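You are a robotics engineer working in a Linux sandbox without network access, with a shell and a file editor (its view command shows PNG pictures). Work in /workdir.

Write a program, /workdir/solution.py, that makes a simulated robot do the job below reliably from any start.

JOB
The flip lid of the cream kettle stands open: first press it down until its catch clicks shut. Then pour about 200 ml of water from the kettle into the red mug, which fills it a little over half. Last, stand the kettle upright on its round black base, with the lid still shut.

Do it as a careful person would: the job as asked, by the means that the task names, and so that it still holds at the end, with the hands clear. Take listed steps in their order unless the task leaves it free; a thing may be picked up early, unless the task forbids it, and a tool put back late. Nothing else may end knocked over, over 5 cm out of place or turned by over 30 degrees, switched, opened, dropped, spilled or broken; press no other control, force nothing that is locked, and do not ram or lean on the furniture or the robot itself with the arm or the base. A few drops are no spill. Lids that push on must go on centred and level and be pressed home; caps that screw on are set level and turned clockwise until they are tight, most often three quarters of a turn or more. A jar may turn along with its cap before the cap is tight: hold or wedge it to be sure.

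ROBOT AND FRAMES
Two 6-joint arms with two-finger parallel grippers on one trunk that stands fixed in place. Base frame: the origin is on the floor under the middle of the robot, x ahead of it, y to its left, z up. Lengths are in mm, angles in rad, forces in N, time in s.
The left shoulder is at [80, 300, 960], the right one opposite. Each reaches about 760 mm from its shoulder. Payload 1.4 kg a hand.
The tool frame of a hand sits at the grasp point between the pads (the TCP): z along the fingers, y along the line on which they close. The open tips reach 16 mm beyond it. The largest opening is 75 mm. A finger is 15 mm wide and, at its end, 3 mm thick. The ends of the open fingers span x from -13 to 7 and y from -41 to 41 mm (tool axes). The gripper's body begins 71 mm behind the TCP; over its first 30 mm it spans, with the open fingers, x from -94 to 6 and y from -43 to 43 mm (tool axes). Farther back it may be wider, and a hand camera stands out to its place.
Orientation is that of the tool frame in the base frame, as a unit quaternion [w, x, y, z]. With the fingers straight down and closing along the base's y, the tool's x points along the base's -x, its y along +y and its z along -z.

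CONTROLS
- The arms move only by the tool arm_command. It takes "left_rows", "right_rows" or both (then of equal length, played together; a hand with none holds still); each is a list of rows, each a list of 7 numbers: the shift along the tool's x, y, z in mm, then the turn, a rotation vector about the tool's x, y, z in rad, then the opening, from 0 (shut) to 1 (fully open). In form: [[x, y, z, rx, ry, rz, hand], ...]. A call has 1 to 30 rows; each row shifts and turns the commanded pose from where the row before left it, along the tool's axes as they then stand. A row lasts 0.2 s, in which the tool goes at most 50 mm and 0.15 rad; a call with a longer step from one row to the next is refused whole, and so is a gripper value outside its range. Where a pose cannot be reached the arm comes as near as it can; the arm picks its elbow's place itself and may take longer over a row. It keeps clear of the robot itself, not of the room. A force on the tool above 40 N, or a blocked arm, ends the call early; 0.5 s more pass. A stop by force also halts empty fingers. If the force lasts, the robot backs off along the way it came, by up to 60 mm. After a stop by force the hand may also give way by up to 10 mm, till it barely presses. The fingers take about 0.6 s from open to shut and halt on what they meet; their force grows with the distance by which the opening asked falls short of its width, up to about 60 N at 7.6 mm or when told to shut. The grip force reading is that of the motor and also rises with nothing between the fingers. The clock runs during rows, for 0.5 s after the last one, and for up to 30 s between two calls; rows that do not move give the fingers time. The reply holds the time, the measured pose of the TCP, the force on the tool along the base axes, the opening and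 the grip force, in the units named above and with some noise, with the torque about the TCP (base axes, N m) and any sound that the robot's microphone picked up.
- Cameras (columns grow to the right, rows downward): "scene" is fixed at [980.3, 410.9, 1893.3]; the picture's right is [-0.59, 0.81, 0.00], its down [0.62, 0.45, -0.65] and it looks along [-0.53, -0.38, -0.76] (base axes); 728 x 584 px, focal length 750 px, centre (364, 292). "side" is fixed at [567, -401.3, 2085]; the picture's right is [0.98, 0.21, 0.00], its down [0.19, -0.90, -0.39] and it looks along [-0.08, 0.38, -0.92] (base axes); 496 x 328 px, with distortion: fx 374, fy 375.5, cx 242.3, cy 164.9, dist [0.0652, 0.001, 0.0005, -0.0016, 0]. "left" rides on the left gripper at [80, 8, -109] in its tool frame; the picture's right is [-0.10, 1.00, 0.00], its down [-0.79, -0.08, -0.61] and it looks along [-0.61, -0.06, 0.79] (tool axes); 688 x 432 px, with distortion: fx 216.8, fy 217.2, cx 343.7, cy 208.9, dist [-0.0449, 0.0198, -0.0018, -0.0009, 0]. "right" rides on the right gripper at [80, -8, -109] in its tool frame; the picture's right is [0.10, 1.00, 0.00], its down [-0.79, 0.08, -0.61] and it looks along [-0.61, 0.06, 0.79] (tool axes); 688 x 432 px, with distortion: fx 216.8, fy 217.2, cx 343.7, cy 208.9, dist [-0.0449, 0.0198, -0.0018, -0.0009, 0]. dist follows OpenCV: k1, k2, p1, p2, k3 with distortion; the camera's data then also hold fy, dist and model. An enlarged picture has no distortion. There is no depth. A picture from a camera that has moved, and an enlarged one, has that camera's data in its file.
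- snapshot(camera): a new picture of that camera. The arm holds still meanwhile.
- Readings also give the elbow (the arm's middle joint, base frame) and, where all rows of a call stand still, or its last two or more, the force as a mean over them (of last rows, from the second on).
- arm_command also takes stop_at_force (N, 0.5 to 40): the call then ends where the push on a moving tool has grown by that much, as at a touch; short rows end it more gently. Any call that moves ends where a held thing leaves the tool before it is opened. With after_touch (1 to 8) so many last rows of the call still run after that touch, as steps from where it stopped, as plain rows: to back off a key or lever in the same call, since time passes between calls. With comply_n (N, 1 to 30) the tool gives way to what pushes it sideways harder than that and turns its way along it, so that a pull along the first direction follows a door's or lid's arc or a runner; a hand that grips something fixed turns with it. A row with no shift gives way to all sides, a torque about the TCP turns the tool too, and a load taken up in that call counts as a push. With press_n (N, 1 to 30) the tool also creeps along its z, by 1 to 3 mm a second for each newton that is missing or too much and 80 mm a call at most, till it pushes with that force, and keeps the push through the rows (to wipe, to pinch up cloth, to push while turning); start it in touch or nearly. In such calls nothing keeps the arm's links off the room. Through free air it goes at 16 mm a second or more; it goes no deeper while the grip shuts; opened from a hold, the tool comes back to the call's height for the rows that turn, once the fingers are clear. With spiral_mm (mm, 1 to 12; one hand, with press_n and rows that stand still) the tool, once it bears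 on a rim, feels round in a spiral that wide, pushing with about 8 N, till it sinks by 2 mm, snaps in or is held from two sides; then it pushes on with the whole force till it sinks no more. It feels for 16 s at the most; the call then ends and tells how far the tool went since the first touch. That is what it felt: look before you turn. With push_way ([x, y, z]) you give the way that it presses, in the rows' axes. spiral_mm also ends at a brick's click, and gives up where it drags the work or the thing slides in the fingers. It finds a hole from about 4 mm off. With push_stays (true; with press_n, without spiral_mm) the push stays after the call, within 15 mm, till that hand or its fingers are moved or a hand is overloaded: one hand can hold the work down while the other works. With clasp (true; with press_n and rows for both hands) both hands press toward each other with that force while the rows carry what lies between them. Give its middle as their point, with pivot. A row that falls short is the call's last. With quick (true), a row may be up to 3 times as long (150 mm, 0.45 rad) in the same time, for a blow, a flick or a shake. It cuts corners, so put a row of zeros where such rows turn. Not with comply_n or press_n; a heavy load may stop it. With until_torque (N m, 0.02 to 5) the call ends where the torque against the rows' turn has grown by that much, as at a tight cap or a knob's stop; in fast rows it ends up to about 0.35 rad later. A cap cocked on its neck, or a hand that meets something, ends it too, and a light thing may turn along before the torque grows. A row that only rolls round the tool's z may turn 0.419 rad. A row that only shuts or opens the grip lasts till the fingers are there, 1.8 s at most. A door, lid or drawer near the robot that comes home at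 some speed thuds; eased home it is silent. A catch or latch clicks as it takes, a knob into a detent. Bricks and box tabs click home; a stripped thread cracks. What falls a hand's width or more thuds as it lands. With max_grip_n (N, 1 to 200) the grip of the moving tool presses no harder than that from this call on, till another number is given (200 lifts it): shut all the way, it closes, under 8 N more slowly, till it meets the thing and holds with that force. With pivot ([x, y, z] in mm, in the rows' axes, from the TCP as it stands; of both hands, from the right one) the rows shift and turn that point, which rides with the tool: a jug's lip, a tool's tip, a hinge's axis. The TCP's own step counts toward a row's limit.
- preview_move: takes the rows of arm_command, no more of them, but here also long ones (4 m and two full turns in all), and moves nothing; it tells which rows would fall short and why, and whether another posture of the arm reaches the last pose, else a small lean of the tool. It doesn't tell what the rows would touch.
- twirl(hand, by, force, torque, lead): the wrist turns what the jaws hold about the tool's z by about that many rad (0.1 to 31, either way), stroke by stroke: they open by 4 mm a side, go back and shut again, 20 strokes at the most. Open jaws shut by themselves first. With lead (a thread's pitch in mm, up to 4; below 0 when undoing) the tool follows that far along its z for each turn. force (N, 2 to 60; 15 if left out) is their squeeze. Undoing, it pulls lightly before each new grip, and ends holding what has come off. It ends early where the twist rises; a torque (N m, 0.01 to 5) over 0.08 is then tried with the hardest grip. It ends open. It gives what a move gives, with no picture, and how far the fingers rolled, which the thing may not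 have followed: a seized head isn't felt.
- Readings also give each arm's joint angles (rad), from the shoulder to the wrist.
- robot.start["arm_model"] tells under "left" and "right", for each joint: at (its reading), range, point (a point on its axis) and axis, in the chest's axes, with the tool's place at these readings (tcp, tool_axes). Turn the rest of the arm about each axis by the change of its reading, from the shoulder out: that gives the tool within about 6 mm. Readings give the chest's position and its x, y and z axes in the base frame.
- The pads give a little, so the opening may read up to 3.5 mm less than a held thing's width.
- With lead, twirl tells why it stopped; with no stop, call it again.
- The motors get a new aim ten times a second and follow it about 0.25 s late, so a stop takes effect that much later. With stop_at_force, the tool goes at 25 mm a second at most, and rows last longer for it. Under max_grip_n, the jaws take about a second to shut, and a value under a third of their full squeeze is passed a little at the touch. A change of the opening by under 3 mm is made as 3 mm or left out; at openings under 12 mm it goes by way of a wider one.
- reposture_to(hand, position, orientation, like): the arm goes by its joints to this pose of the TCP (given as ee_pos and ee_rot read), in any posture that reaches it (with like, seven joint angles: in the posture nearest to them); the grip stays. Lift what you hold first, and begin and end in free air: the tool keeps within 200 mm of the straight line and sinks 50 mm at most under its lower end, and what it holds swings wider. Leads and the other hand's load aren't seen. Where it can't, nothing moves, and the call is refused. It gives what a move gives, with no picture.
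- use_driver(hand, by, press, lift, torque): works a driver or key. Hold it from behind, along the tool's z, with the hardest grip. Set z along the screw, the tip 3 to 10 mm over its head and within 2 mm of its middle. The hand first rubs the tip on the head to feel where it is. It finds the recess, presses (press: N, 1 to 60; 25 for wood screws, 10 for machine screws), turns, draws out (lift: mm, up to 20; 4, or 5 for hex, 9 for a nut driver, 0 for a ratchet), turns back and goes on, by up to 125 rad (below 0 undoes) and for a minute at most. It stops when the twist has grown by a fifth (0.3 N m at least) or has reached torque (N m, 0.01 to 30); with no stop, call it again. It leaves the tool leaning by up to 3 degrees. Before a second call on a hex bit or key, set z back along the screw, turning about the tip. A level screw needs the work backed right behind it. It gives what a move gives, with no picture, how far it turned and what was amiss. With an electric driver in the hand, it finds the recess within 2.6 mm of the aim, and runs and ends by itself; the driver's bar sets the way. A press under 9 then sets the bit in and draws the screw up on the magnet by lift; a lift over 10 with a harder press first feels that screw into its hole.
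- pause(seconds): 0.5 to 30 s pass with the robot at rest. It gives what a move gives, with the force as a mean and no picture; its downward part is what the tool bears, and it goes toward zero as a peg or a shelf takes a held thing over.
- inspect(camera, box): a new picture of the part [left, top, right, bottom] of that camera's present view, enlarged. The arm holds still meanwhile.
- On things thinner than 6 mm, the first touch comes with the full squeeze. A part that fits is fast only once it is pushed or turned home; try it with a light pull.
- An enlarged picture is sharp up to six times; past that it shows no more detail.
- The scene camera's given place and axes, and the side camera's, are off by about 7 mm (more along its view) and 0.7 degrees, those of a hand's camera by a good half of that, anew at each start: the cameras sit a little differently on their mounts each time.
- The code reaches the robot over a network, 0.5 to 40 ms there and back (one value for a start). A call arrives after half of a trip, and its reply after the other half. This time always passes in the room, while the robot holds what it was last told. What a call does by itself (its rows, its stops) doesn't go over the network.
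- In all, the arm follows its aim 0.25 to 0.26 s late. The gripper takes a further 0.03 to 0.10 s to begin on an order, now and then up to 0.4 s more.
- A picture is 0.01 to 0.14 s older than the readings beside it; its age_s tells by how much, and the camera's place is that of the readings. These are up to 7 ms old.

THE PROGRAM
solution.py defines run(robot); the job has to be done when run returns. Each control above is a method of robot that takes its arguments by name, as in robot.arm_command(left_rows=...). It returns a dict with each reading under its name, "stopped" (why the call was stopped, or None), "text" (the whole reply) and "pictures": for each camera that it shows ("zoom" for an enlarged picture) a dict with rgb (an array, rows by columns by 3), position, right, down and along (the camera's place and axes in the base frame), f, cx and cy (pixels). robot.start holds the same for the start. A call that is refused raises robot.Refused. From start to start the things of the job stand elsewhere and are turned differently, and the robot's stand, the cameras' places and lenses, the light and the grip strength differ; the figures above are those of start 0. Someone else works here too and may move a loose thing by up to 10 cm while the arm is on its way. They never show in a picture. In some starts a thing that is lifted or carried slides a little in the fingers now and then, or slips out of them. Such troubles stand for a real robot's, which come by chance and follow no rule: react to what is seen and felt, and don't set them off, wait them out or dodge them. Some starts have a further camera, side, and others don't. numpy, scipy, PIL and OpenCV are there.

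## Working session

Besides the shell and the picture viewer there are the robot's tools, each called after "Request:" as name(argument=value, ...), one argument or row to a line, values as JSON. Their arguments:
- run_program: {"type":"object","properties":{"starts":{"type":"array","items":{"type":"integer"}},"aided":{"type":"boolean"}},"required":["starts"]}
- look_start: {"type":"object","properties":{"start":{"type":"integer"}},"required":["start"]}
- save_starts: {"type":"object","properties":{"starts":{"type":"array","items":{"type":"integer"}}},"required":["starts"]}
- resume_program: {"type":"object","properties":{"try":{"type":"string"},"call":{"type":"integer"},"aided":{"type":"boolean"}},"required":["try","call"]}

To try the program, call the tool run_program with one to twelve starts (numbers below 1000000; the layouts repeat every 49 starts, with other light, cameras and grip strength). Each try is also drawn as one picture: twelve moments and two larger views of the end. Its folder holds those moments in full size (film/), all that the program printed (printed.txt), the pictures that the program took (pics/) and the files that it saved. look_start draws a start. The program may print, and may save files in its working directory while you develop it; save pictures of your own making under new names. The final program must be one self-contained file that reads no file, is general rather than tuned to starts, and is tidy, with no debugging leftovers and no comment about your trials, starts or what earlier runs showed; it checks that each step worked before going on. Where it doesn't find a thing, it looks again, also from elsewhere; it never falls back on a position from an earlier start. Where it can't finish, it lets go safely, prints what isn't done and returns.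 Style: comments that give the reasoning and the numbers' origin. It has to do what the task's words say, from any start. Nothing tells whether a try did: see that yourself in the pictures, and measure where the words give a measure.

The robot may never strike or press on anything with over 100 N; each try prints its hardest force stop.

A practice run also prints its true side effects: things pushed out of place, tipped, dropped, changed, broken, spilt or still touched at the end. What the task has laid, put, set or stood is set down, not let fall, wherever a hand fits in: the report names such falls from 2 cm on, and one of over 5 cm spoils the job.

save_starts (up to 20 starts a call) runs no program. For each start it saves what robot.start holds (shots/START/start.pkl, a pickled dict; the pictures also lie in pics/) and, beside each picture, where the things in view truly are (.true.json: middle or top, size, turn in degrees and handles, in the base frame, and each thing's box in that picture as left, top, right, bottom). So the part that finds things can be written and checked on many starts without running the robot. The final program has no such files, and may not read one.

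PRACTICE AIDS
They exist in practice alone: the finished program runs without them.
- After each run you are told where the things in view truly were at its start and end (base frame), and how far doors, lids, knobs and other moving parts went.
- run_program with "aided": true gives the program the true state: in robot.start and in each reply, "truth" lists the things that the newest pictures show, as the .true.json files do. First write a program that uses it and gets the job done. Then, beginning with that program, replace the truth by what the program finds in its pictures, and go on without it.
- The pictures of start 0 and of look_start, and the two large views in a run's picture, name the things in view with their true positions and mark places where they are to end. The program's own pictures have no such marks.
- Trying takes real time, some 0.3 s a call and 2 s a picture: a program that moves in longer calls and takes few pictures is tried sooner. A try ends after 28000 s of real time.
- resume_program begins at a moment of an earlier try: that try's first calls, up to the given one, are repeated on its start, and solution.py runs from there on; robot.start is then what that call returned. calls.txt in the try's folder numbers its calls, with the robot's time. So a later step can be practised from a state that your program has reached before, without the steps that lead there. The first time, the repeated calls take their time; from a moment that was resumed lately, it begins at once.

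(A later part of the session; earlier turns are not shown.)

```bash
cd /workdir && cat src/d_vision.py src/e_room.py
```

```text
# ---------------------------------------------------------------- finding a shape in a picture

class View:
    """A picture, with its camera where the robot believes it to be."""

    def __init__(self, picture):
        self.eye = np.array(picture["position"], float)
        u, _, v = np.linalg.svd(np.array([picture[k] for k in ("right", "down", "along")], float))
        self.axes = u @ v
        self.f = np.array([picture["f"], picture.get("fy", picture["f"])])
        self.centre = np.array([picture["cx"], picture["cy"]])
        self.distortion = picture.get("dist")
        self.size = np.array(picture["rgb"].shape[1::-1])
        # Ratios of intensities hardly change with the light, so all tests are on logarithms.
        rgb = cv2.GaussianBlur(picture["rgb"].astype(np.float32), (0, 0), 0.8) + 20
        self.layers = np.log(np.dstack([rgb.mean(2), (rgb[..., 0] / rgb[..., 1]) ** 0.8,
                                        rgb[..., 2] / rgb[..., 0]]))

    def project(self, points):
        local = (points - self.eye) @ self.axes.T
        xy = local[..., :2] / np.maximum(local[..., 2:], 1)
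        if self.distortion is not None:
            k1, k2, p1, p2 = self.distortion[:4]
            x, y = xy[..., 0], xy[..., 1]
            r = np.minimum(x * x + y * y, 4)
            xy = xy * (1 + k1 * r + k2 * r * r)[..., None] + np.stack(
                [2 * p1 * x * y + p2 * (r + 2 * x * x), p1 * (r + 2 * y * y) + 2 * p2 * x * y], -1)
        return xy * self.f + self.centre

    def sample(self, points):
        """Brightness, redness and blueness at rows of points; NaN outside the picture."""
        uv = np.clip(self.project(points) - 0.5, -9, 9999).astype(np.float32)
        return cv2.remap(self.layers, uv[..., 0], uv[..., 1], cv2.INTER_LINEAR,
                         borderValue=(np.nan,) * 3)

    def grain(self, point):
        """The size of a pixel at a point, in mm."""
        return norm(point - self.eye) / self.f[0]


def outline(shape, eye, spacing):
    """Points on the borders between paints as seen from the eye, found by painting the shape.

    Gives the points, their outward normals across the view, and for each the signs by which
    brightness and redness should fall from inside to outside."""
    faces, paints = shape
    middles = faces.mean(1)
    normals = np.cross(faces[:, 2] - faces[:, 0], faces[:, 3] - faces[:, 1])
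    order = np.argsort(-norm(middles - eye))
    order = order[((eye - middles) * normals).sum(1)[order] > 0]
    ahead = (middles.min(0) + middles.max(0)) / 2 - eye
    axes, f = frame_along(ahead), norm(ahead) / 0.4  # 0.4 mm to a pixel
    local = (faces - eye) @ axes.T
    uv = f * local[..., :2] / np.maximum(local[..., 2:], 20)
    corner = np.maximum(uv.min((0, 1)), -900) - 8
    size = (np.minimum(uv.max((0, 1)), 900) - corner + 8).astype(int)
    face_at = np.full(size[::-1], -1, np.int32)
    corners = np.round((uv - corner) * 16).astype(np.int32)
    for i in order:
        cv2.fillConvexPoly(face_at, corners[i], int(i), shift=4)
    paint, depth = np.r_[paints, SCENERY], np.r_[local[..., 2].mean(1), np.inf]
    painted, found = paint.astype(np.uint8)[face_at], []
    for own in np.unique(paints):
        mask = (painted == own).astype(np.uint8)
        for border in cv2.findContours(mask, cv2.RETR_LIST, cv2.CHAIN_APPROX_NONE)[0]:
            border, every = border[:, 0], int(spacing / 0.4)
            out = unit((np.roll(border, -5, 0) - np.roll(border, 5, 0))[::every, ::-1] * [-1.0, 1])
            border = border[::every]
            near = np.round(border + np.array([-5, -2, 4, 7])[:, None, None] * out).astype(int)
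            near = np.clip(near, 0, size - 1)
            deep, inner, outer, far = face_at[near[..., 1], near[..., 0]]
            other = paint[outer]
            clean = ((paint[deep] == own) & (paint[inner] == own) & (paint[far] == other)
                     & ((other == SCENERY) | (other > own)))
            rays = np.c_[(border + corner) / f, np.ones(len(border))]
            face = np.where(depth[inner] <= depth[outer], inner, outer)
            plane, ends = normals[face] @ axes.T, local[face]
            hit = (plane * ends[:, 0]).sum(1) / np.minimum((plane * rays).sum(1), -1e-9)
            points = eye + (rays * hit.clip(ends[..., 2].min(1), ends[..., 2].max(1))[:, None]) @ axes
            across = unit(np.cross(np.cross(rays, np.c_[out, np.zeros(len(out))]), rays)) @ axes
            redder = float(own == RED) - (other == RED)
            brighter = np.sign(BRIGHTNESS[own] - BRIGHTNESS[other]) * (redder == 0)
            found.append(np.c_[points, across, brighter, redder, 0 * redder][clean])
    return np.split(np.vstack(found), 3, axis=1)


def outline_at(view, shape, at, spacing):
    points, normals, signs = outline(shape, apply(inverse(at), view.eye), spacing)
    return apply(at, points), normals @ at[:3, :3].T, signs


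def contrast(view, points, normals, signs, width):
    """From -1 to 1 for each point: whether the picture has the expected edge about there."""
    fall = view.sample(points - width * normals) - view.sample(points + width * normals)
    return np.nan_to_num(np.tanh((fall * signs).sum(-1) / 0.4))


def nearest_edges(view, points, normals, signs, reach, step):
    """How far out the expected edge lies from each point, and how clear it is (NaN: unseen)."""
    offsets = np.arange(-reach - 2 * step, reach + 2.01 * step, step)
    line = view.sample(points[:, None] + offsets[:, None] * normals[:, None])
    line = (line * signs[:, None]).sum(2)
    fall, offsets = np.nan_to_num(line[:, :-2] - line[:, 2:]), offsets[2:-2]
    before, here, after = fall[:, :-2], fall[:, 1:-1], fall[:, 2:]
    merit = (here >= before) * (here > after) * np.tanh(here / 0.25)
    merit *= np.exp(-0.8 * (offsets / reach) ** 2)
    best = np.arange(len(points)), merit.argmax(1)
    a, b, c = before[best], here[best], after[best]
    offset = offsets[best[1]] + step * np.clip((a - c) / 2 / np.minimum(a - 2 * b + c, -1e-6), -1, 1)
    return offset, np.tanh(b / 0.15) * (merit[best] > 0.1) + 0 * line.sum(1)


def slopes_of(points, normals, at):
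    """How the outline's points move outward for each part of a step of the pose."""
    return np.c_[normals, np.cross(points - at[:3, 3], normals)]


def shown_outline(view, shape, at, visible):
    """A coarse outline without the points that are hidden or outside the picture."""
    parts = outline_at(view, shape, at, 8)
    shown = visible(parts[0]) & ~np.isnan(view.sample(parts[0][None])[0, :, 0])
    return [part[shown] for part in parts]


def draw_into_place(view, shape, expected, spread, visible):
    """The best matching of some thousand random poses, drawn ever closer round the best so far."""
    chance, root = np.random.default_rng(0), np.linalg.cholesky(spread)
    at, best = expected, np.zeros((1, 6))
    for scatter, width in ((1.3, 5), (0.8, 4), (0.4, 3), (0.2, 2.5)):
        points, normals, signs = shown_outline(view, shape, at, visible)
        if len(points) < 10:
            break
        draws = np.resize(best, (1500, 6)) + chance.normal(0, scatter, (1500, 6))
        steps = (draws - best[0])[:, None] @ root.T
        moved = points + steps[..., :3] + np.cross(steps[..., 3:], points - at[:3, 3])
        score = contrast(view, moved, normals, signs, width).mean(1) - 0.002 * norm(draws) ** 2
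        best = draws[np.argsort(-score)[:25]]
        at = nudged(expected, root @ best[0])
    return at


def fit(view, shape, expected, spread, visible):
    """Lay a shape's outline on the picture's edges, from an expected pose and its covariance.

    Gives the pose, its new covariance, which points of the outline (4 mm apart) show in the
    picture, and the share of those that lie on an edge."""
    points, normals, _ = shown_outline(view, shape, expected, visible)
    if len(points) < 10:
        return expected, spread, np.zeros(1, bool), 0.0
    slopes = slopes_of(points, normals, expected)
    doubt = np.sqrt(np.percentile(((slopes @ spread) * slopes).sum(1), 80))
    at = draw_into_place(view, shape, expected, spread, visible) if doubt > 2.5 else expected
    grain, prior = view.grain(points.mean(0)), np.linalg.inv(spread)
    noise = np.hypot(0.5, 0.5 * grain)  # of one edge point: the shape's error and half a pixel
    for reach in (14, 11, 9, 7, 5, 3.5, 3)[0 if doubt > 6 else 3:]:
        reach = max(reach, 2 * grain)
        points, normals, signs = outline_at(view, shape, at, 4)
        offset, clear = nearest_edges(view, points, normals, signs, reach, max(reach / 10, 0.8 * grain))
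        shown = visible(points) & ~np.isnan(clear)
        clear, slopes = np.where(shown, clear, 0), slopes_of(points, normals, at)
        step, back = np.zeros(6), step_between(at, expected)
        for _ in range(6):
            miss = offset - slopes @ step
            # Neighbouring points err together, so four of them count as one.
            weight = clear / (1 + (4 * miss / reach) ** 2) / (4 * max(noise, reach / 6) ** 2)
            after = np.linalg.inv(prior + slopes.T @ (slopes * weight[:, None]))
            step = after @ (slopes.T @ (weight * offset) + prior @ back)
        at = nudged(at, step)
    hits = (clear > 0.3) & (np.abs(miss) < 2 * noise)
    fit.last = dict(P=points[shown], off=np.where(hits, 0, 9)[shown], w=clear[shown], miss=miss[shown], N=normals[shown], signs=signs[shown])  #D
    return at, after, shown, hits.sum() / max(shown.sum(), 1)


def search_bench(view, shape, visible, onto, middles):
    """The three likeliest poses of a shape that stands within 145 mm of one of the middles.

    onto is the pose that takes the true bench to where it appears to this camera."""
    def matches(x, y, yaw, shifts, spacing, width, counts):
        at = onto @ standing(x, y, yaw)
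        points, normals, signs = outline_at(view, shape, at, spacing)
        moved = points + (shifts @ onto[:3, :2].T)[:, None]
        return (contrast(view, moved, normals, signs, width) * counts(points)).sum(1)

    square = np.mgrid[-144:145:8.0, -144:145:8.0].reshape(2, -1).T
    spots = np.vstack([square + middle for middle in middles])
    score = np.concatenate([np.max([matches(*middle, yaw, square, 14, 7, lambda points: 1)
                                    for yaw in np.arange(8) * 45 * DEG], 0) for middle in middles])
    around, found = np.mgrid[-20:21:4.0, -20:21:4.0].reshape(2, -1).T, []
    for _ in range(5):
        spot = spots[score.argmax()]
        score[norm(spots - spot) < 40] = -np.inf
        for yaw in np.arange(30) * 12 * DEG:
            match = matches(*spot, yaw, around, 8, 4, visible)
            found.append((match.max(), standing(*spot + around[match.argmax()], yaw)))
    return [at for _, at in sorted(found, key=lambda entry: -entry[0])[:3]]


# ---------------------------------------------------------------- the water in the mug

DEPTHS = np.arange(4, 80, 0.5)  # over the mug's floor
ML_PER_MM = np.pi * MUG_BORE ** 2 / 1000


def far_wall(mug, eye):
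    """Rows of points, one for each of DEPTHS, on the inner wall that faces the eye, and which of
    them show through the mug's mouth."""
    eye = apply(inverse(mug), eye)
    wall = lathe([(MUG_BORE, MUG_FLOOR + depth) for depth in DEPTHS],
                 np.arctan2(-eye[1], -eye[0]) + np.linspace(-60, 60, 25) * DEG)
    mouth = wall + (eye - wall) * (MUG_HEIGHT - wall[..., 2:]) / (eye[2] - wall[..., 2:])
    return apply(mug, wall), norm(mouth[..., :2]) < MUG_BORE - 2


def water_in(view, wall, shown):
    """The water in ml; 0 where its edge doesn't show.

    Its edge is the highest step to a bluer colour, about 0.2 high; a lamp's glare on the water
    makes others below it. A median along the wall leaves out the stream."""
    blue = np.ma.masked_invalid(np.where(shown, view.sample(wall)[..., 2], np.nan))
    fall = blue[:-6] - blue[6:]
    step = np.ma.median(fall, axis=1).filled(0) * (fall.count(1) >= 4)
    if step.max() < 0.07:
        return 0.0
    step[:max(np.flatnonzero(step >= 0.07)[-1] - 10, 0)] = 0
    return ML_PER_MM * DEPTHS[3:-3][step > step.max() / 2].mean()

# ---------------------------------------------------------------- clearances

def can_gap(points, radius, height):
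    """Signed distance from an upright can that stands on the origin."""
    out = np.hypot(points[..., 0], points[..., 1]) - radius
    up = np.abs(points[..., 2] - height / 2) - height / 2
    return np.hypot(np.maximum(out, 0), np.maximum(up, 0)) + np.minimum(np.maximum(out, up), 0)


def balls_gap(points, balls):
    return (norm(points[..., None, :] - balls[:, :3]) - balls[:, 3]).min(-1)


# The kettle's handle, spout and switch, and its lid when shut, as balls in the kettle's frame.
KETTLE_BALLS = np.array([[90, 0, 41, 13], [113, 0, 52, 13], [123, 0, 72, 13], [125, 0, 92, 13],
                         [124, 0, 112, 13], [123, 0, 132, 13], [121, 0, 152, 13], [112, 0, 172, 13],
                         [88, 0, 181, 15], [-66, 0, 188, 13], [56, -97, 23, 18]], float)
LID_BALLS = np.array([[-14.5, 0, 219, 13], [30, 0, 196, 26], [3, 36, 196, 24], [3, -36, 196, 24],
                      [-24, 20, 196, 20], [-24, -20, 196, 20]], float)


def kettle_gap(points, lid=0.0):
    body = can_gap(points, np.interp(points[..., 2], (28, 196), (79, 60)), 202)
    parts = LID_BALLS if lid else LID_BALLS[:1]
    parts = np.c_[apply(lid_pose(lid), parts[:, :3]), parts[:, 3]]
    return np.minimum(body, balls_gap(points, np.vstack([KETTLE_BALLS, parts])))


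def mug_gap(points):
    return np.minimum(can_gap(points, 40, MUG_HEIGHT), balls_gap(points, np.array([[50, 0, 57, 29.0]])))
```

```bash
cd /workdir && cat src/f_world.py src/g_motion.py
```

```text
# ---------------------------------------------------------------- what the robot believes

THINGS = ("kettle", "mug", "base")
FIXED = ("scene", "side")

# Standard deviations of what the robot doesn't know about itself. The cameras' follow from the
# robot's description (7 mm and 0.7 degrees in all, more along the view; a good half on a hand).
# Its 2 to 6 degrees at the fingers are split into a lasting offset and a play that changes with
# the posture.
ERRORS = {**{camera: [4, 4, 9] + [0.5 * DEG] * 3 for camera in FIXED},
          **{hand: [2.2, 2.2, 5] + [0.3 * DEG] * 3 for hand in HUB},
          **{hand + " offset": np.array([1.4, 1.5, 1.5, 2.2, 2.4, 3]) * DEG for hand in HUB},
          **{hand + " play": np.array([0.2, 0.3, 0.3, 0.4, 0.4, 0.5]) * DEG for hand in HUB}}
DROOP = np.array([0, -1.3, 1.1, 0.3, 0, 0]) * DEG  # the mean of the joints' offsets
BLOCK = {name: slice(6 * i, 6 * i + 6) for i, name in enumerate((*ERRORS, *THINGS))}
CELLS = np.mgrid[240:901:10.0, -700:701:10.0, BENCH:BENCH + 1].T[0]  # the bench in 10 mm squares


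class World:
    """A Kalman filter over the cameras' and the joints' errors and the poses of the things."""

    def __init__(self, start):
        self.x = np.zeros(6 * len(BLOCK))
        self.spread = np.diag(np.r_[np.ravel(list(ERRORS.values())), np.zeros(6 * len(THINGS))] ** 2)
        self.at, self.joints, self.width = {}, {}, {}
        self.read(start)
        self.first = {camera: View(picture) for camera, picture in start["pictures"].items()}
        # A fixed camera's place is kept in the base frame, a hand camera's in its tool frame.
        self.place = {camera: pose(view.axes.T, view.eye) for camera, view in self.first.items()}
        for hand in HUB:
            self.place[hand] = inverse(tool_at(hand, self.joints[hand])) @ self.place[hand]
            self.x[BLOCK[hand + " offset"]] = DROOP
        self.shapes = {"mug": mug_shape(), "base": base_shape()}
        self.set_lid(LID_OPEN)
        self.bare = np.zeros(CELLS.shape[:2])  # for each square: the looks for, less those against

    def set_lid(self, angle):
        self.lid, self.shapes["kettle"] = angle, kettle_shape(angle)

    def read(self, reply):
        for hand, sign in (("left", 1), ("right", -1)):
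            a = reply[hand + "_joint angles"]
            q = np.array([-sign * a[0], a[1], a[3], a[4], sign * (a[5] - np.pi / 2), -sign * a[6]])
            # The play of one posture says less about another the farther they are apart.
            kept, play = np.exp(-norm(q - self.joints.get(hand, q)) / 1.5), BLOCK[hand + " play"]
            self.x[play] *= kept
            self.spread[play] *= kept
            self.spread[:, play] *= kept
            self.loosen(hand + " play", np.sqrt(1 - kept ** 2) * ERRORS[hand + " play"])
            self.joints[hand], self.width[hand] = q, reply[hand + "_grip_width"]

    def loosen(self, name, deviations):
        self.spread[BLOCK[name], BLOCK[name]] += np.diag(np.square(deviations))

    def stand(self, name, at, doubt=25.0):
        """Take it that a thing stands about there: upright, unless it is perched on the base."""
        apart = norm((at - self.at["base"])[:2, 3]) if name == "kettle" and "base" in self.at else 999
        self.at[name] = standing(*at[:2, 3], yaw_of(at), BENCH + SEAT * (apart < 150))
        self.spread[BLOCK[name]] = self.spread[:, BLOCK[name]] = 0
        rise, turning = 8 if 8 < apart < 150 else 1, doubt * (name != "base")
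        self.loosen(name, [doubt, doubt, rise, *np.array([rise, rise, turning]) * 0.3 * DEG])

    def supposing(self, kettle, joints):
        """The world with the kettle and some arms elsewhere."""
        other = copy(self)
        other.at, other.joints = {**self.at, "kettle": kettle}, {**self.joints, **joints}
        return other

    def offset(self, hand, x=None):
        """True joint angles less the read ones."""
        x = self.x if x is None else x
        return x[BLOCK[hand + " offset"]] + x[BLOCK[hand + " play"]]

    def tool(self, hand, x=None):
        return tool_at(hand, self.joints[hand] + self.offset(hand, x))

    def balls(self, hand):
        return arm_balls(hand, self.joints[hand] + self.offset(hand), self.width[hand] / 75)

    def camera(self, name, x):
        """Where a camera truly is."""
        error = x[BLOCK[name]]
        place = self.place[name] @ pose(turn(error[3:]), error[:3])
        return self.tool(name, x) @ place if name in HUB else place

    def given(self, camera):
        """Where the robot says that a camera is."""
        mount = tool_at(camera, self.joints[camera]) if camera in HUB else np.eye(4)
        return mount @ self.place[camera]

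    def onto(self, camera, x=None):
        """The pose that takes a true place to where it appears in this camera's pictures."""
        return self.given(camera) @ inverse(self.camera(camera, self.x if x is None else x))

    def slopes(self, posed):
        """How a pose that is a function of the state changes with each part of it."""
        now, slopes = posed(self.x), np.zeros((6, len(self.x)))
        for i in np.flatnonzero(np.diag(self.spread)):
            x = self.x.copy()
            x[i] += 1e-4
            slopes[:, i] = step_between(now, posed(x)) / 1e-4
        return slopes

    def ride(self, hand, grip, doubt=1.2):
        """The held kettle has gone along with the hand's camera, and shares its errors."""
        self.at["kettle"] = self.tool(hand) @ inverse(grip)
        seen = inverse(self.camera(hand, self.x)) @ self.at["kettle"]
        rows = np.eye(len(self.x))
        rows[BLOCK["kettle"]] = self.slopes(lambda x: self.camera(hand, x) @ seen)
        self.spread = rows @ self.spread @ rows.T
        self.loosen("kettle", np.repeat([doubt, doubt * 0.5 * DEG], 3))

    def unhidden(self, eye, points, name, margin=2):
        """Which points of a thing neither an arm nor another thing hides from the eye."""
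        back = unit(eye - points)
        free = np.ones(len(points), bool)
        for hand in HUB:
            centres, radii = self.balls(hand)
            if norm(centres[CAMERA] - eye) < 40:  # its own camera: only the gripper is in front
                centres, radii = centres[:CAMERA - 2], radii[:CAMERA - 2]
            to = centres - points[:, None]
            along = np.clip((to * back[:, None]).sum(2), 0, norm(eye - points)[:, None])
            free &= (norm(to - along[..., None] * back[:, None]) > radii + margin).all(1)
        reach = np.minimum(np.arange(5, 520, 12.0), norm(eye - points)[:, None])
        rays = points[:, None] + reach[..., None] * back[:, None]
        for other in {"kettle", "mug"} & set(self.at) - {name}:
            free &= self.gap(other, rays).min(1) > margin
        return free

    def visible(self, camera, view, name):
        back = inverse(self.onto(camera))
        return lambda points: self.unhidden(apply(back, view.eye), apply(back, points), name)

    def gap(self, name, points):
        local = apply(inverse(self.at[name]), points)
        if name == "kettle":
            return kettle_gap(local, self.lid)
        return mug_gap(local) if name == "mug" else can_gap(local, 90, 25)

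    def match(self, view, shape, appears, visible):
        """Fit a shape whose apparent pose is a function of the state.

        Gives what fit() tells of the outline, the surprise (chi squared) and the new state."""
        expected, slopes = appears(self.x), self.slopes(appears)
        # What no number of edge points averages out: 0.6 mm, 0.3 degrees, and along the view the
        # depth that a third of a pixel on the shape's size would feign.
        ahead, size = expected[:3, 3] - view.eye, np.ptp(shape[0], axis=(0, 1)).mean() / 2
        deep = ahead * np.hypot(0.3, view.grain(expected[:3, 3]) / 3) / size
        spread = slopes @ self.spread @ slopes.T + np.diag(np.repeat([0.6, 0.3 * DEG], 3) ** 2)
        spread[:3, :3] += np.outer(deep, deep)
        at, after, shown, quality = fit(view, shape, expected, spread, visible)
        step, gain = step_between(expected, at), self.spread @ slopes.T @ np.linalg.inv(spread)
        state = self.x + gain @ step, self.spread - gain @ (spread - after) @ gain.T
        return shown, quality, step @ np.linalg.solve(spread, step), state

    def match_thing(self, camera, view, name):
        return self.match(view, self.shapes[name],
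                          lambda x: self.onto(camera, x) @ nudged(self.at[name], x[BLOCK[name]]),
                          self.visible(camera, view, name))

    def adopt(self, state):
        self.x, self.spread = state[0], (state[1] + state[1].T) / 2
        for name in self.at:
            self.at[name] = nudged(self.at[name], self.x[BLOCK[name]])
            self.x[BLOCK[name]] = 0

    def see_fingers(self, hand, view):
        """The open fingers show how the camera sits on the hand."""
        back = inverse(tool_at(hand, self.joints[hand]))
        _, quality, surprise, state = self.match(
            view, fingers_shape(self.width[hand]), lambda x: self.onto(hand, x) @ self.tool(hand, x),
            lambda points: (apply(back, points)[:, [0, 2]] > -40).all(1))
        if quality > 0.55 and surprise < 20:
            self.adopt(state)

    def see(self, camera, view, name):
        """Whether a thing is where it is believed to be; None if this picture can't tell."""
        shown, quality, surprise, state = self.match_thing(camera, view, name)
        self.last = shown.sum(), quality, surprise  #D
        if shown.sum() < 45:  # under 180 mm of outline
            return None
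        if quality < 0.5 or surprise > 30:
            return False
        self.adopt(state)
        return True

    def best_guess(self, camera, view, name, guesses, suppose):
        """Fit a thing from each guess that suppose() takes up; False if none of them fits."""
        before, best = (dict(self.at), self.spread.copy()), None
        for guess in guesses:
            suppose(guess)
            shown, quality, _, state = self.match_thing(camera, view, name)
            merit, enough = quality ** 2 * shown.mean(), shown.mean() > 0.35 or shown.sum() > 100
            if enough and quality > 0.58 and (best is None or merit > best[0]):
                best = merit, self.at[name], state
        self.at, self.spread = before
        if best:
            self.at[name] = best[1]
            self.adopt(best[2])
        return best is not None

    def refit(self, camera, view, name):
        """Fit a standing thing afresh, in case it was nudged or an earlier fit misled."""
        return self.best_guess(camera, view, name, [self.at[name]], lambda at: self.stand(name, at, 12))

    def search(self, camera, view, name, everywhere):
        """Look for a standing thing round its last place, or all over the bench."""
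        middles = list(product((425, 715), (-435, -145, 145, 435)))
        if name in self.at and not everywhere:
            middles = [self.at[name][:2, 3]]
        guesses = search_bench(view, self.shapes[name], self.visible(camera, view, name),
                               self.onto(camera), middles)
        return self.best_guess(camera, view, name, guesses, lambda at: self.stand(name, at))

    def search_hand(self, camera, view, hand, grip):
        """Look for a kettle that has slid in the fingers: down its bar, outward along the
        finger's sloping back, and round the bar."""
        outward = unit(grip[:3, 2] * [1, 1, 0])
        grips = [pose(rz(swing * DEG), BAR + slide * (UP - 0.45 * outward)) @ shift(*-BAR) @ grip
                 for slide in (0, 16, 32, 48) for swing in (0, -15, 15)]
        return self.best_guess(camera, view, "kettle", grips, lambda g: self.ride(hand, g, 6))

    def lid_stands(self, camera, view):
        """Whether the picture has edges where the open lid would stand out above the kettle."""
        at = self.onto(camera) @ self.at["kettle"]
        points, normals, signs = outline_at(view, kettle_shape(LID_OPEN), at, 4)
        high = (apply(inverse(at), points)[:, 2] > 225) & self.visible(camera, view, "kettle")(points)
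        offset, clear = nearest_edges(view, points, normals, signs, 6, 1.2)
        hits = ((clear > 0.6) & (np.abs(offset) < 2))[high & ~np.isnan(clear)]
        self.last = len(hits), hits.sum()  #D
        return hits.sum() > max(0.45 * len(hits), 15)

    def see_bench(self, camera, view):
        """Note which squares have the colour that the bench has round the things."""
        colours = view.sample(apply(self.onto(camera), CELLS))
        steep = unit(view.eye - CELLS)[..., 2] > 0.4
        index = np.flatnonzero(steep & ~np.isnan(colours[..., 0]))
        cells, colours = CELLS.reshape(-1, 3)[index], colours.reshape(-1, 3)[index]
        apart = np.min([self.gap(name, cells) for name in self.at], 0)
        shown = self.unhidden(view.eye, cells, None, 15) & (apart > 15)
        if (shown & (apart < 100)).sum() > 150:
            change = colours - np.median(colours[shown & (apart < 100)], 0)
            odd = (change > [0.5, 0.12, 0.17]) | (change < [-0.8, -0.12, -0.17])  # shadows pass
            self.bare.flat[index] += shown * np.where(odd.any(1), -1, 1)
        self.bare[self.gap("kettle", CELLS) < 15] = 9

    def litter_near(self, points, radius):
        """How many squares round each point are taken; twenty unseen ones count as one."""
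        disc = cv2.getStructuringElement(cv2.MORPH_ELLIPSE, (2 * round(radius / 10) + 1,) * 2)
        counts = cv2.filter2D((self.bare < 0) + (self.bare == 0) / 20, -1, disc.astype(float))
        i = np.round((np.nan_to_num(points[..., :2]) - CELLS[0, 0, :2]) / 10).astype(int)
        i = i.clip(0, np.array(counts.shape[::-1]) - 1)
        return counts[i[..., 1], i[..., 0]]


# ---------------------------------------------------------------- moving the arms

class Setback(Exception):
    """A step went wrong and has to be begun again; the message says why."""


PARKED = np.array([0, -0.5, 1.3, 1.0, 0, 0])  # drawn back, with the hand 380 mm over the bench
ROW = np.array([48, 0.145])  # mm and rad: just within what one row may do
MOST_ROWS = 30


def timed(hand, path, paces=1.0):
    """A path of joint vectors, closely spaced, and how many rows it takes to each of them."""
    path = np.asarray(path)
    fine = np.vstack([np.linspace(a, b, 12, endpoint=False) for a, b in zip(path, path[1:])]
                     + [path[-1]])
    tools = tool_at(hand, fine)
    turns = turn_of(np.swapaxes(tools[:-1, :3, :3], 1, 2) @ tools[1:, :3, :3])
    rows = (np.c_[norm(np.diff(tools[:, :3, 3], axis=0)), norm(turns)] / ROW).max(1)
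    rows = rows / np.repeat(np.broadcast_to(paces, len(path) - 1), 12) + 1e-6
    return fine, np.r_[0, np.cumsum(rows)]


class Arms:
    """Plans and plays moves. All joint vectors here are the motors' angles."""

    def __init__(self, robot, world):
        self.robot, self.world = robot, world
        self.command = dict(world.joints)
        self.opening = dict.fromkeys(HUB, 1.0)
        self.clicked = False
        self.chance = np.random.default_rng(1)

    def hear(self, reply):
        self.clicked |= "click" in reply["text"]
        return reply

    def pause(self, seconds):
        self.world.read(self.hear(self.robot.pause(seconds=seconds)))

    def play(self, hand, path, paces=1.0, opening=None):
        """Move the command along a path; False if the robot stopped or fell short."""
        if opening is not None:
            self.opening[hand] = opening
        fine, rows = timed(hand, [self.command[hand], *path], paces)
        marks = np.linspace(0, rows[-1], int(np.ceil(rows[-1])) + 1)
        tools = tool_at(hand, np.transpose([np.interp(marks, rows, q) for q in fine.T]))
        steps = [inverse(a) @ b for a, b in zip(tools, tools[1:])]
        rows = [[*map(float, np.r_[s[:3, 3], turn_of(s[:3, :3])]), self.opening[hand]] for s in steps]
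        for first in range(0, len(rows), MOST_ROWS):
            reply = self.robot.arm_command(**{hand + "_rows": rows[first:first + MOST_ROWS]})
            self.world.read(self.hear(reply))
            if reply["stopped"] or "reach" in reply["text"]:
                dbg("STOP", hand, reply["stopped"], reply["text"].split("\n")[-1], ((self.world.joints[hand] - fine[-1]) / DEG).round(1))  #D
                self.command[hand] = self.world.joints[hand]  # the robot now holds where it is
                return False
        self.command[hand] = fine[-1]
        return True

    def grip(self, hand, opening):
        return self.play(hand, [self.command[hand]], opening=opening)

    def reach(self, hand, tools):
        return joints_for(hand, tools) - self.world.offset(hand)

    def tool(self, hand, q):
        return tool_at(hand, q + self.world.offset(hand))

    def glide(self, hand, tools, pace=0.5, opening=None):
        """Through some poses of the tool, keeping what the command has gained on friction."""
        path = self.reach(hand, np.array(tools))
        if slack(path).min() < 0:
            return False
        return self.play(hand, path, pace, opening)

    def settle(self, hand, tool, within=2.5):
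        """Friction holds the joints up to two degrees off their command: aim beyond by as much."""
        goal = self.reach(hand, tool)
        for _ in range(4):
            miss = step_between(self.world.tool(hand), tool)
            if norm(miss[:3]) < within and norm(miss[3:]) < 1.5 * DEG:
                return True
            aimed = np.clip(self.command[hand] + goal - self.world.joints[hand], LOW, HIGH)
            if np.isnan(aimed).any() or not self.play(hand, [aimed], 0.5):
                return False
        return norm(step_between(self.world.tool(hand), tool)[:3]) < 3 * within

    def floor(self, points):
        """The height to keep above: 35 mm for small things, more away from the job's corner."""
        apart = np.min([norm(points[..., :2] - at[:2, 3]) for at in self.world.at.values()]
                       + [np.full(points.shape[:-1], 450)], 0)
        return BENCH + 35 + np.clip(np.minimum(apart - 280, points[..., 0] - 330), 0, None)

    def balls(self, hand, q, opening):
        return arm_balls(hand, q + self.world.offset(hand), opening)

    def gaps(self, hand, q, opening, names=THINGS):  #D
        centres, radii = self.balls(hand, q, opening)  #D
        return centres, radii, np.min([self.world.gap(name, centres) for name in names], 0) - radii  #D
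    #D
    def clearances(self, hand, q, opening, names=THINGS):
        """The least distance of the arm from the things and the other arm, and from the bench."""
        centres, radii = self.balls(hand, q, opening)
        other = np.column_stack(self.world.balls(OTHER[hand]))[::2]
        gaps = [self.world.gap(name, centres) for name in names if name in self.world.at]
        gaps = np.min([balls_gap(centres, other) - 20, *gaps], 0) - radii
        above = (centres[..., 2] - self.floor(centres) - radii)[..., :-3]  # not the shoulder
        return np.nan_to_num(np.stack([gaps.min(-1), above.min(-1) + 20], -1), nan=-999)

    def room(self, hand, q, opening, names=THINGS):
        return self.clearances(hand, q, opening, names).min(-1)

    def go(self, hand, goal, opening=None):
        """Travel by the shortest of some random routes that keeps 30 mm from everything."""
        start, best = self.world.joints[hand], (-np.inf, None)
        wide = max(self.opening[hand], opening or 0)
        ends = self.clearances(hand, np.array([start, goal]), wide)
        t = np.linspace(0, 1, 13)[1:, None]
        for spread in (0, 0.15, 0.3, 0.3, 0.45, 0.45, 0.6, 0.6):
            count = 50 if spread else 1
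            vias = start + np.sort(self.chance.random((count, 2, 1)), 1) * (goal - start)
            drawn_back = self.chance.random((count, 2, 1)) * min(1, 3 * spread)
            vias += (PARKED - vias) * drawn_back * [0, 1, 1, 1, 0, 0]
            vias = np.clip(vias + self.chance.normal(0, spread, vias.shape), LOW + 0.1, HIGH - 0.1)
            routes = np.insert(np.tile([start, goal], (count, 1, 1)), [1, 1], vias, axis=1)
            q = routes[:, :-1, None] + t * np.diff(routes, axis=1)[:, :, None]
            q = q.reshape(count, -1, 6)
            gone = np.cumsum(norm(np.diff(q, axis=1, prepend=routes[:, :1])), 1)[..., None]
            # Near an end that is itself closer than that, the distance only has to grow: by
            # 40 mm a radian from the things, by 150 from the bench, which a hand may start below.
            need = np.minimum(ends[0] + [40, 150] * gone, ends[1] + 40 * (gone[:, -1:] - gone)) - 3
            short = (self.clearances(hand, q, wide) - need.clip(max=30)).min((1, 2)).clip(max=0)
            merit = short - gone[:, -1, 0]
            if merit.max() > best[0]:
                best = merit.max(), routes[merit.argmax(), 1:], short[merit.argmax()]
            if best[2] == 0:
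                break
        dbg("go", hand, "spread", spread, "short %.0f" % best[2], ends.round().tolist()) if spread > 0.15 else 0  #D
        return best[2] > -12 and self.play(hand, best[1], 0.8, opening)
```

```bash
cd /workdir && sed -n 1,390p src/h_job.py
```

```text
# ---------------------------------------------------------------- the job
# The wrists are too soft to hold the kettle out in front of the fingers. So the handle's bar is
# taken from the side, with one finger through the loop: the kettle then hangs beside the wrist,
# and rolling the hand pours. A "hold" is a hand and the side (+1 left) that the kettle is on.

HOLDS = [(hand, side) for hand in HUB for side in (1, -1)]
GAPE = 0.7  # 52 mm: the inner finger just passes between bar and body
FULL_WEIGHT = 12.5  # N, with water
MASS_CENTRE = np.array([4, 0, 76, 1.0])
WANTED, ENOUGH = 200.0, 186.0  # ml; topping up adds 15 ml at the least
YAWS = np.arange(72) * 5 * DEG


def on_handle(side, depth=17.0):
    """The tool in the kettle's frame. The bar leans in by 2.7 degrees. An 11 degree pitch keeps
    the camera 14 mm off the bench; at a depth of 17 mm the finger meets the top of the loop."""
    return pose(ry(-2.7 * DEG) @ aim(side * 90 * DEG, 11 * DEG), BAR) @ shift(0, 0, depth)


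def on_knob(kettle, heading):
    return pose(aim(heading, 7 * DEG), apply(kettle, KNOB)) @ shift(2, 0, 4)


def pouring(mug, yaw, tilt, higher=0.0):
    """The kettle with its lip over the mug, 6 mm short of the middle as the stream runs forward.

    Under 74 degrees the belly would meet the mug's handle, so the lip is held higher there."""
    height = MUG_HEIGHT + 28 + 2 * max(0, 74 - tilt / DEG) + higher
    return pose(rz(yaw) @ ry(-tilt), mug[:3, 3] + rz(yaw) @ [6, 0, height]) @ shift(*-LIP)


class Job:
    def __init__(self, robot):
        self.robot, self.world = robot, World(robot.start)
        self.arms = Arms(robot, self.world)
        self.hold = None  # while the handle is gripped
        self.grip = None  # then the tool's pose in the kettle's frame
        self.aloft = False
        self.water = self.reading = 0.0  # ml known to be in the mug, and those last read
        self.tilt, self.bias = 0.0, np.zeros(3)  # the pour's last tilt and its aim's correction
        self.hull = kettle_shape(0)[0].mean(1)[::9]

    # ------------------------------------------------------------ looking

    def snapshot(self, camera):
        if camera in HUB:  # a picture is older than its readings, so the arm has to be at rest
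            self.arms.pause(0.5)
        return View(self.arms.hear(self.robot.snapshot(camera=camera))["pictures"][camera])

    def enlarged(self, camera, name, height, half):
        """An enlarged picture of all within half (mm) of the point at a height over a thing."""
        whole, at = copy(self.world.first[camera]), self.world.given(camera)
        whole.eye, whole.axes = at[:3, 3], at[:3, :3].T
        middle = apply(self.world.onto(camera) @ self.world.at[name], height * UP)
        box = whole.project(middle) + np.array([[-half], [half]]) / whole.grain(middle)
        box = np.clip(box, [[0], [20]], whole.size - [[20], [0]]).astype(int)
        return View(self.robot.inspect(camera=camera, box=box.ravel().tolist())["pictures"]["zoom"])

    def study(self, camera, view, names, known=(), everywhere=False):
        """The things that a picture shows. One that isn't in its place any more is searched for."""
        world, seen = self.world, set()
        for name in names:
            held = name == "kettle" and self.hold
            found = name in world.at and world.see(camera, view, name)
            dbg.see(camera, name, found, world)  #D
            if found is False and name in world.at and not held:
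                found = world.refit(camera, view, name)
                dbg("refit", found) if dbg.calls else 0  #D
            if name not in known and (found is False or everywhere and not found):
                found = (world.search_hand(camera, view, self.hold[0], self.grip) if held
                         else world.search(camera, view, name, everywhere))
                dbg("searched", camera, name, found, world.at[name][:2, 3].round() if found else "") if dbg.calls else 0  #D
            if found:
                seen.add(name)
        return seen

    def look(self, *hands, names=THINGS, known=frozenset(), everywhere=False):
        """Look with a fixed camera, which tells whether something was moved, and then with the
        hands named, which tell where they are. Gives the things seen by the last camera."""
        seen = last = set()
        for camera in (*FIXED, *hands):
            if camera in self.world.place and (camera in HUB or seen != set(names)):
                view = self.snapshot(camera)
                last = self.study(camera, view, names, seen | known, everywhere)
                seen = seen | last
                if len(seen) == len(THINGS) and not self.hold:
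                    self.world.see_bench(camera, view)
        self.seen = seen | known
        if self.hold and "kettle" in self.seen:
            self.grip = inverse(self.world.at["kettle"]) @ self.world.tool(self.hold[0])
        return last

    def find_things(self):
        for camera in (*FIXED, *HUB):
            if camera in self.world.first:
                view = self.world.first[camera]
                if camera in HUB:
                    self.world.see_fingers(camera, view)
                self.study(camera, view, THINGS, set(self.world.at))
        for hand in HUB:
            self.park(hand)
        self.find(THINGS)
        self.home = self.world.at["kettle"]
        # The floor may have the bench's colour, but the things' feet show how near the bench comes.
        self.edge = min(self.world.at[name][0, 3] - foot for name, foot in zip(THINGS, (74, 34, 89)))
        if "side" in self.world.place:
            self.world.see_bench("side", self.snapshot("side"))
        dbg.state("found", self)  #D

    def find(self, names):
        """See these things afresh, if need be with the free hands from high above the bench.

        An arm that holds the kettle may hide one of them till it has moved on."""
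        self.look()
        missing = sorted(set(names) - self.seen)
        for swing, hand in product((0.6, 0.1, 1.0), HUB):
            if missing and not (self.hold and self.hold[0] == hand):
                inward = -swing * np.sign(HUB[hand][1])
                self.arms.go(hand, np.array([inward, -0.2, 0.75, 1.25, 0, 0]))
                self.look(hand, names=missing, everywhere=True)
                missing = sorted(set(missing) - self.seen)
                self.park(hand)
        if missing and not self.hold:
            raise Setback("can't see the " + " or the ".join(missing))

    def park(self, hand):
        """Draw an arm back, swung outward if it would hide a thing from the scene camera."""
        eye = self.world.place["scene"][:3, 3]
        sights = [np.linspace(eye, at[:3, 3] + 60 * UP, 40) for at in self.world.at.values()]
        options = PARKED + np.outer([0, 0.5, 1.0, -0.4], [np.sign(HUB[hand][1]), 0, 0, 0, 0, 0])
        apart = [balls_gap(np.vstack([eye, *sights]), np.column_stack(arm_balls(hand, q, 1))).min()
                 for q in options]
        if not self.arms.go(hand, options[np.minimum(apart, 70).argmax()]):
            raise Setback(f"the {hand} arm can't draw back")

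    def approach(self, hand, aimed, opening):
        """Travel to the tool pose aimed() and look from there; False if the kettle was moved."""
        before, q = self.world.at["kettle"], self.arms.reach(hand, aimed())
        if slack(q) < 0 or not self.arms.go(hand, q, opening):
            return False
        seen = self.look(hand)
        dbg.state("approach %s" % sorted(seen), self)  #D
        return seen and "kettle" in self.seen and self.unmoved(before)

    def unmoved(self, before, name="kettle"):
        step = step_between(before, self.world.at[name])
        return norm(step[:3]) < 15 and (norm(step[3:]) < 8 * DEG or name != "kettle")

    def touched(self):
        self.world.stand("kettle", self.world.at["kettle"], 8)

    # ------------------------------------------------------------ the lid

    def lid_path(self, hand, rotation, behind):
        """Tool poses that take the shut fingers round the hinge and down onto the knob.

        They start behind the lid where the hand can get there. Otherwise they are laid on its
        top edge, 104 mm from the hinge, and draw it along. From 40 degrees it falls by itself."""
        first = 120 if behind else 88
        arc = [(first, 175), (first, 135)] + [(angle, 88) for angle in np.linspace(first, 25, 7)]
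        points = [HINGE + r * np.array([-np.cos(a * DEG), 0, np.sin(a * DEG)]) for a, r in arc]
        tools = np.array([pose(rotation, p) @ shift(0, 0, 4)
                          for p in apply(self.world.at["kettle"], points)])
        tools[0] = tools[0] @ shift(0, 0, -50)
        return tools

    def lid_plans(self):
        """Hands and their attitudes for the lid, best first. Tight ones are for a far kettle."""
        kettle, plans = self.world.at["kettle"], []
        for hand, heading, pitch, roll in product(HUB, range(-100, 101, 10), range(-24, 37, 12),
                                                  (-90, -60, 60, 90)):
            rotation = aim(heading * DEG, pitch * DEG, roll * DEG)
            behind = np.cos(heading * DEG - yaw_of(kettle)) < 0.35
            q = self.arms.reach(hand, self.lid_path(hand, rotation, behind))
            ease = slack(q).min()
            if ease < 0.03 or self.arms.room(hand, q, 0, ("mug", "base")).min() < 8:
                continue
            centres, radii = self.arms.balls(hand, q, 0)
            local = apply(inverse(kettle), centres)
            before = kettle_gap(local[:3 if behind else 2], self.world.lid) - radii
            during = (kettle_gap(local[2:]) - radii)[:, 2:]
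            during[:, :len(FINGER)] += 15  # these are meant to come down on the lid
            room = min(before.min(), during.min())
            if room > -9:  # the balls are that much larger than the hand
                camera = inverse(self.arms.tool(hand, q[0]) @ camera_mount(hand)) @ kettle
                merit = min(ease, 0.4) + min(room, 20) / 60 - abs(pitch - 12) / 150 + 0.3 * behind
                merit += min(in_picture(apply(camera, self.hull)).mean(), 0.4)
                tight = pitch < 0 or ease < 0.08 or room < 4
                plans.append((merit if not tight else room - 99, hand, rotation, behind))
        return [plan[1:] for plan in sorted(plans, key=lambda plan: -plan[0])]

    def sweep_lid(self, hand, rotation, behind):
        arms = self.arms
        if not self.approach(hand, lambda: self.lid_path(hand, rotation, behind)[0], 0):
            return
        path = self.lid_path(hand, rotation, behind)
        if arms.glide(hand, path[1:2]) and arms.settle(hand, path[1], 4):
            if arms.glide(hand, path[2:], 0.3):
                # The wrist is a spring of about 0.17 N a millimetre: aiming deeper presses harder.
                for depth in (20, 35, 48):
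                    arms.glide(hand, [raised(path[-1], -depth)], 0.3)
                    arms.pause(0.5)
                    if arms.clicked:
                        break
            arms.glide(hand, [raised(path[-1], 45) @ shift(0, 0, -30)])
        self.touched()

    def shut_lid(self):
        world, tried = self.world, 0
        while world.lid:
            plans = self.lid_plans()
            if not plans:
                self.take(HOLDS)
                self.set_down_for(self.pouring_holds())
                plans = self.lid_plans()
            if not plans or tried > 3:
                raise Setback("the lid doesn't click shut")
            hand, rotation, behind = plans[min(len(plans) - 1, 3 * tried)]
            dbg("lid plan", len(plans), hand, behind, rotation[:, 2].round(2), rotation[:, 0].round(2))  #D
            self.sweep_lid(hand, rotation, behind)
            dbg.state("swept click=%s" % self.arms.clicked, self)  #D
            if self.arms.clicked:
                world.set_lid(0.0)
                self.check_lid()
            if world.lid:
                self.park(hand)
                self.find(["kettle"])
            tried += 1

    def check_lid(self):
        view = self.snapshot("scene")
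        self.study("scene", view, ["kettle"])
        if self.world.lid_stands("scene", view):
            self.world.set_lid(LID_OPEN)
        dbg("lid edges", *self.world.last)  #D

    # ------------------------------------------------------------ turning the kettle where it stands

    def kettle_room(self, kettles, names=("mug", "base")):
        """For poses of the kettle: its distance from the other things."""
        points = self.hull @ np.swapaxes(kettles[..., :3, :3], -1, -2) + kettles[..., None, :3, 3]
        return np.min([self.world.gap(name, points).min(-1) for name in names], 0)

    def spin_plan(self, holds):
        """The turn by the knob that best prepares one of these holds, if any does."""
        kettle, best = self.world.at["kettle"], None
        worth = self.prospects(holds, [kettle[:2, 3]])[2][0]
        for way in (1, -1):
            turns = way * YAWS[:28]
            spins = np.array([pose(rz(a), kettle[:3, 3]) @ shift(*-kettle[:3, 3]) for a in turns])
            free = self.kettle_room(spins @ kettle)
            free = free > min(6, free[0] - 1)
            gain = np.interp(yaw_of(kettle) + turns, YAWS, worth, period=2 * np.pi)
            for hand, heading in product(HUB, np.arange(-120, 121, 5) * DEG):
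                tools = spins @ on_knob(kettle, heading)
                q = self.arms.reach(hand, np.array([tools, raised(tools, 25) @ shift(0, 0, -60)]))
                ease = slack(q).min(0)
                if ease[0] < 0.06:
                    continue
                centres, radii = self.arms.balls(hand, q[:, 0], 0.8)
                near = (kettle_gap(apply(inverse(kettle), centres)) - radii)[:, FINGERS.stop:]
                clear = (self.arms.room(hand, q[0], 0.8, ("mug", "base")) > 12) & (near.min() > 8)
                ease = np.minimum.accumulate(np.where(clear & free, ease, 0))
                merit = gain - np.abs(turns) / 30 + np.minimum(ease, 0.25) / 6
                merit[(ease < 0.06) | (gain < gain[0] + 0.025)] = -9
                if merit.max() > (best[0] if best else -9):
                    best = merit.max(), hand, heading, turns[merit.argmax()]
        return best and best[1:]

    def spin(self, hand, heading, angle):
        """Pinch the shut lid's knob and turn the kettle about its own axis."""
        arms, world = self.arms, self.world

        def outside():
            return raised(on_knob(world.at["kettle"], heading), 25) @ shift(0, 0, -60)

        self.park_other(hand)
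        if not (self.approach(hand, outside, 0.8) and arms.settle(hand, outside(), 4)):
            return
        kettle, tool = world.at["kettle"], on_knob(world.at["kettle"], heading)
        if arms.glide(hand, [raised(tool, 10) @ shift(0, 0, -15), tool]) and arms.settle(hand, tool):
            self.look(names=["kettle"])
            if self.unmoved(kettle):
                arms.grip(hand, 0)
                dbg.state("pinch w %.1f" % world.width[hand], self)  #D
                if 15 < world.width[hand] < 28:  # the knob is 23 mm wide
                    pinch = inverse(kettle) @ tool
                    kettles = [kettle @ pose(rz(a)) for a in np.linspace(0, angle, 12)]
                    arms.glide(hand, [k @ pinch for k in kettles], 0.45)
                    world.at["kettle"] = world.tool(hand) @ inverse(pinch)
                    self.touched()
        arms.grip(hand, 0.8)
        arms.glide(hand, [raised(world.tool(hand), 25) @ shift(0, 0, -60)])
        self.look(hand)
        dbg.state("spun", self)  #D

    def park_other(self, hand):
        if norm((self.world.joints[OTHER[hand]] - PARKED)[1:]) > 0.2:
            self.park(OTHER[hand])

    # ------------------------------------------------------------ taking hold and letting go

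    def loaded(self, hand, kettles, grip):
        """The joints that hold the kettle in these poses, and the commands that get them there."""
        q = self.arms.reach(hand, kettles @ grip)
        return q, q - sag(hand, q, (kettles @ MASS_CENTRE)[..., :3], FULL_WEIGHT - self.water / 100)

    def hold_merits(self, hold, kettles, names=("mug", "base")):
        """For poses of the kettle: above 0 where this hold can be taken and lifted, 1 at best."""
        hand, side = hold
        q = self.arms.reach(hand, np.array([kettles @ on_handle(side, d) for d in (21, -45)]))
        outside = self.arms.reach(hand, raised(kettles @ on_handle(side, -65), 30))
        lifted = self.loaded(hand, raised(kettles, 50), on_handle(side))
        merits = (slack(np.array([*q, outside, *lifted])).min(0) - 0.04) / 0.25
        ok = merits > 0
        if ok.any():
            centres, radii = self.arms.balls(hand, q[:, ok], GAPE)
            gaps = np.min([self.world.gap(name, centres) for name in names], 0) - radii
            links = np.einsum("kji,hkbj->hkbi", kettles[ok, :3, :3],
                              centres[:, :, CAMERA + 1:] - kettles[ok, None, :3, 3])
            room = np.minimum(gaps.min((0, 2)), kettle_gap(links).min((0, 2)) - 45)
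            camera = np.maximum(centres[:, :, CAMERA, :2], (self.edge + 40, -np.inf))
            litter = self.world.litter_near(camera, 30).max(0).clip(max=4)
            merits[ok] = np.minimum(merits[ok], (room - 4) / 25).clip(max=1) * (1 - 0.2 * litter)
        return merits

    def prospects(self, holds, spots):
        """For the kettle on each spot at each of YAWS: its pose, the merit of the best of these
        holds, and the merit that turning it by the knob leads to, less 0.1 for each 50 degrees."""
        kettles = np.array([[standing(x, y, yaw) for yaw in YAWS] for x, y in spots])
        merits = np.max([self.hold_merits(hold, kettles) for hold in holds], 0)
        worth = np.min([np.roll(merits, i, 1) for i in (-1, 0, 1)], 0)  # a turn lags a little
        worth, free = np.where(worth > 0, 0.7 + worth, 0), self.kettle_room(kettles) > 4
        for _ in YAWS:
            beside = np.maximum(np.roll(worth, 1, 1), np.roll(worth, -1, 1))
            worth = np.maximum(worth, beside - 0.01) * free
        return kettles, merits, worth - 0.7

    def grasp(self, hold):
        (hand, side), arms, world = hold, self.arms, self.world

        def at_depth(depth, height=0):
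            return raised(world.at["kettle"] @ on_handle(side, depth), height)

        self.park_other(hand)
        if not self.approach(hand, lambda: at_depth(-65, 30), GAPE):
            return
        # The camera looks again just before the bar and once more with the bar between the fingers.
        for depth in (-35, 8):
            before = world.at["kettle"]
            there = arms.glide(hand, [at_depth(depth)]) and arms.settle(hand, at_depth(depth))
            if not (there and "kettle" in self.look(hand, names=["kettle"]) and self.unmoved(before)):
                return self.back_out(hand)
        arms.settle(hand, at_depth(8))
        lead = arms.command[hand] - world.joints[hand]
        arms.play(hand, [arms.reach(hand, at_depth(21)) + lead], 0.2)
        arms.grip(hand, 0)
        self.hold, self.grip = hold, inverse(world.at["kettle"]) @ world.tool(hand)
        self.touched()
        seen = "kettle" in self.look(hand, names=["kettle"])
        dbg.state("grasp w %.1f slid %.0f" % (world.width[hand], self.slid()), self)  #D
        if not (seen and 17 < world.width[hand] < 25 and self.slid() < 8):  # the bar is 21 mm thick
            self.let_go()

    def slid(self):
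        """By how much (mm) the grip is shallower or higher than meant. That shortens the line of
        contact along the bar, and the kettle's weight then pries the fingers open."""
        down, _, ahead = apply(inverse(self.grip), BAR)
        return down + 0.84 * (ahead + 17)

    def back_out(self, hand):
        tool = self.world.tool(hand)
        self.arms.glide(hand, [raised(tool, 4) @ shift(0, 0, -70), raised(tool, 30) @ shift(0, 0, -90)])

    def let_go(self):
        hand = self.hold[0]
        self.arms.play(hand, [self.world.joints[hand]], 0.3)  # so that the arm doesn't spring
        self.arms.grip(hand, GAPE)
        self.hold = None
        self.back_out(hand)
        self.world.loosen("kettle", [4, 4, 2, 2 * DEG, 2 * DEG, 3 * DEG])
        self.look(hand)
        dbg.state("let go", self)  #D

    def take(self, wanted):
        """Get the kettle into one of these holds, turning it or handing it over as needed."""
        holds, balked = wanted, dict.fromkeys(HOLDS, 0)
        for _ in range(16):
```

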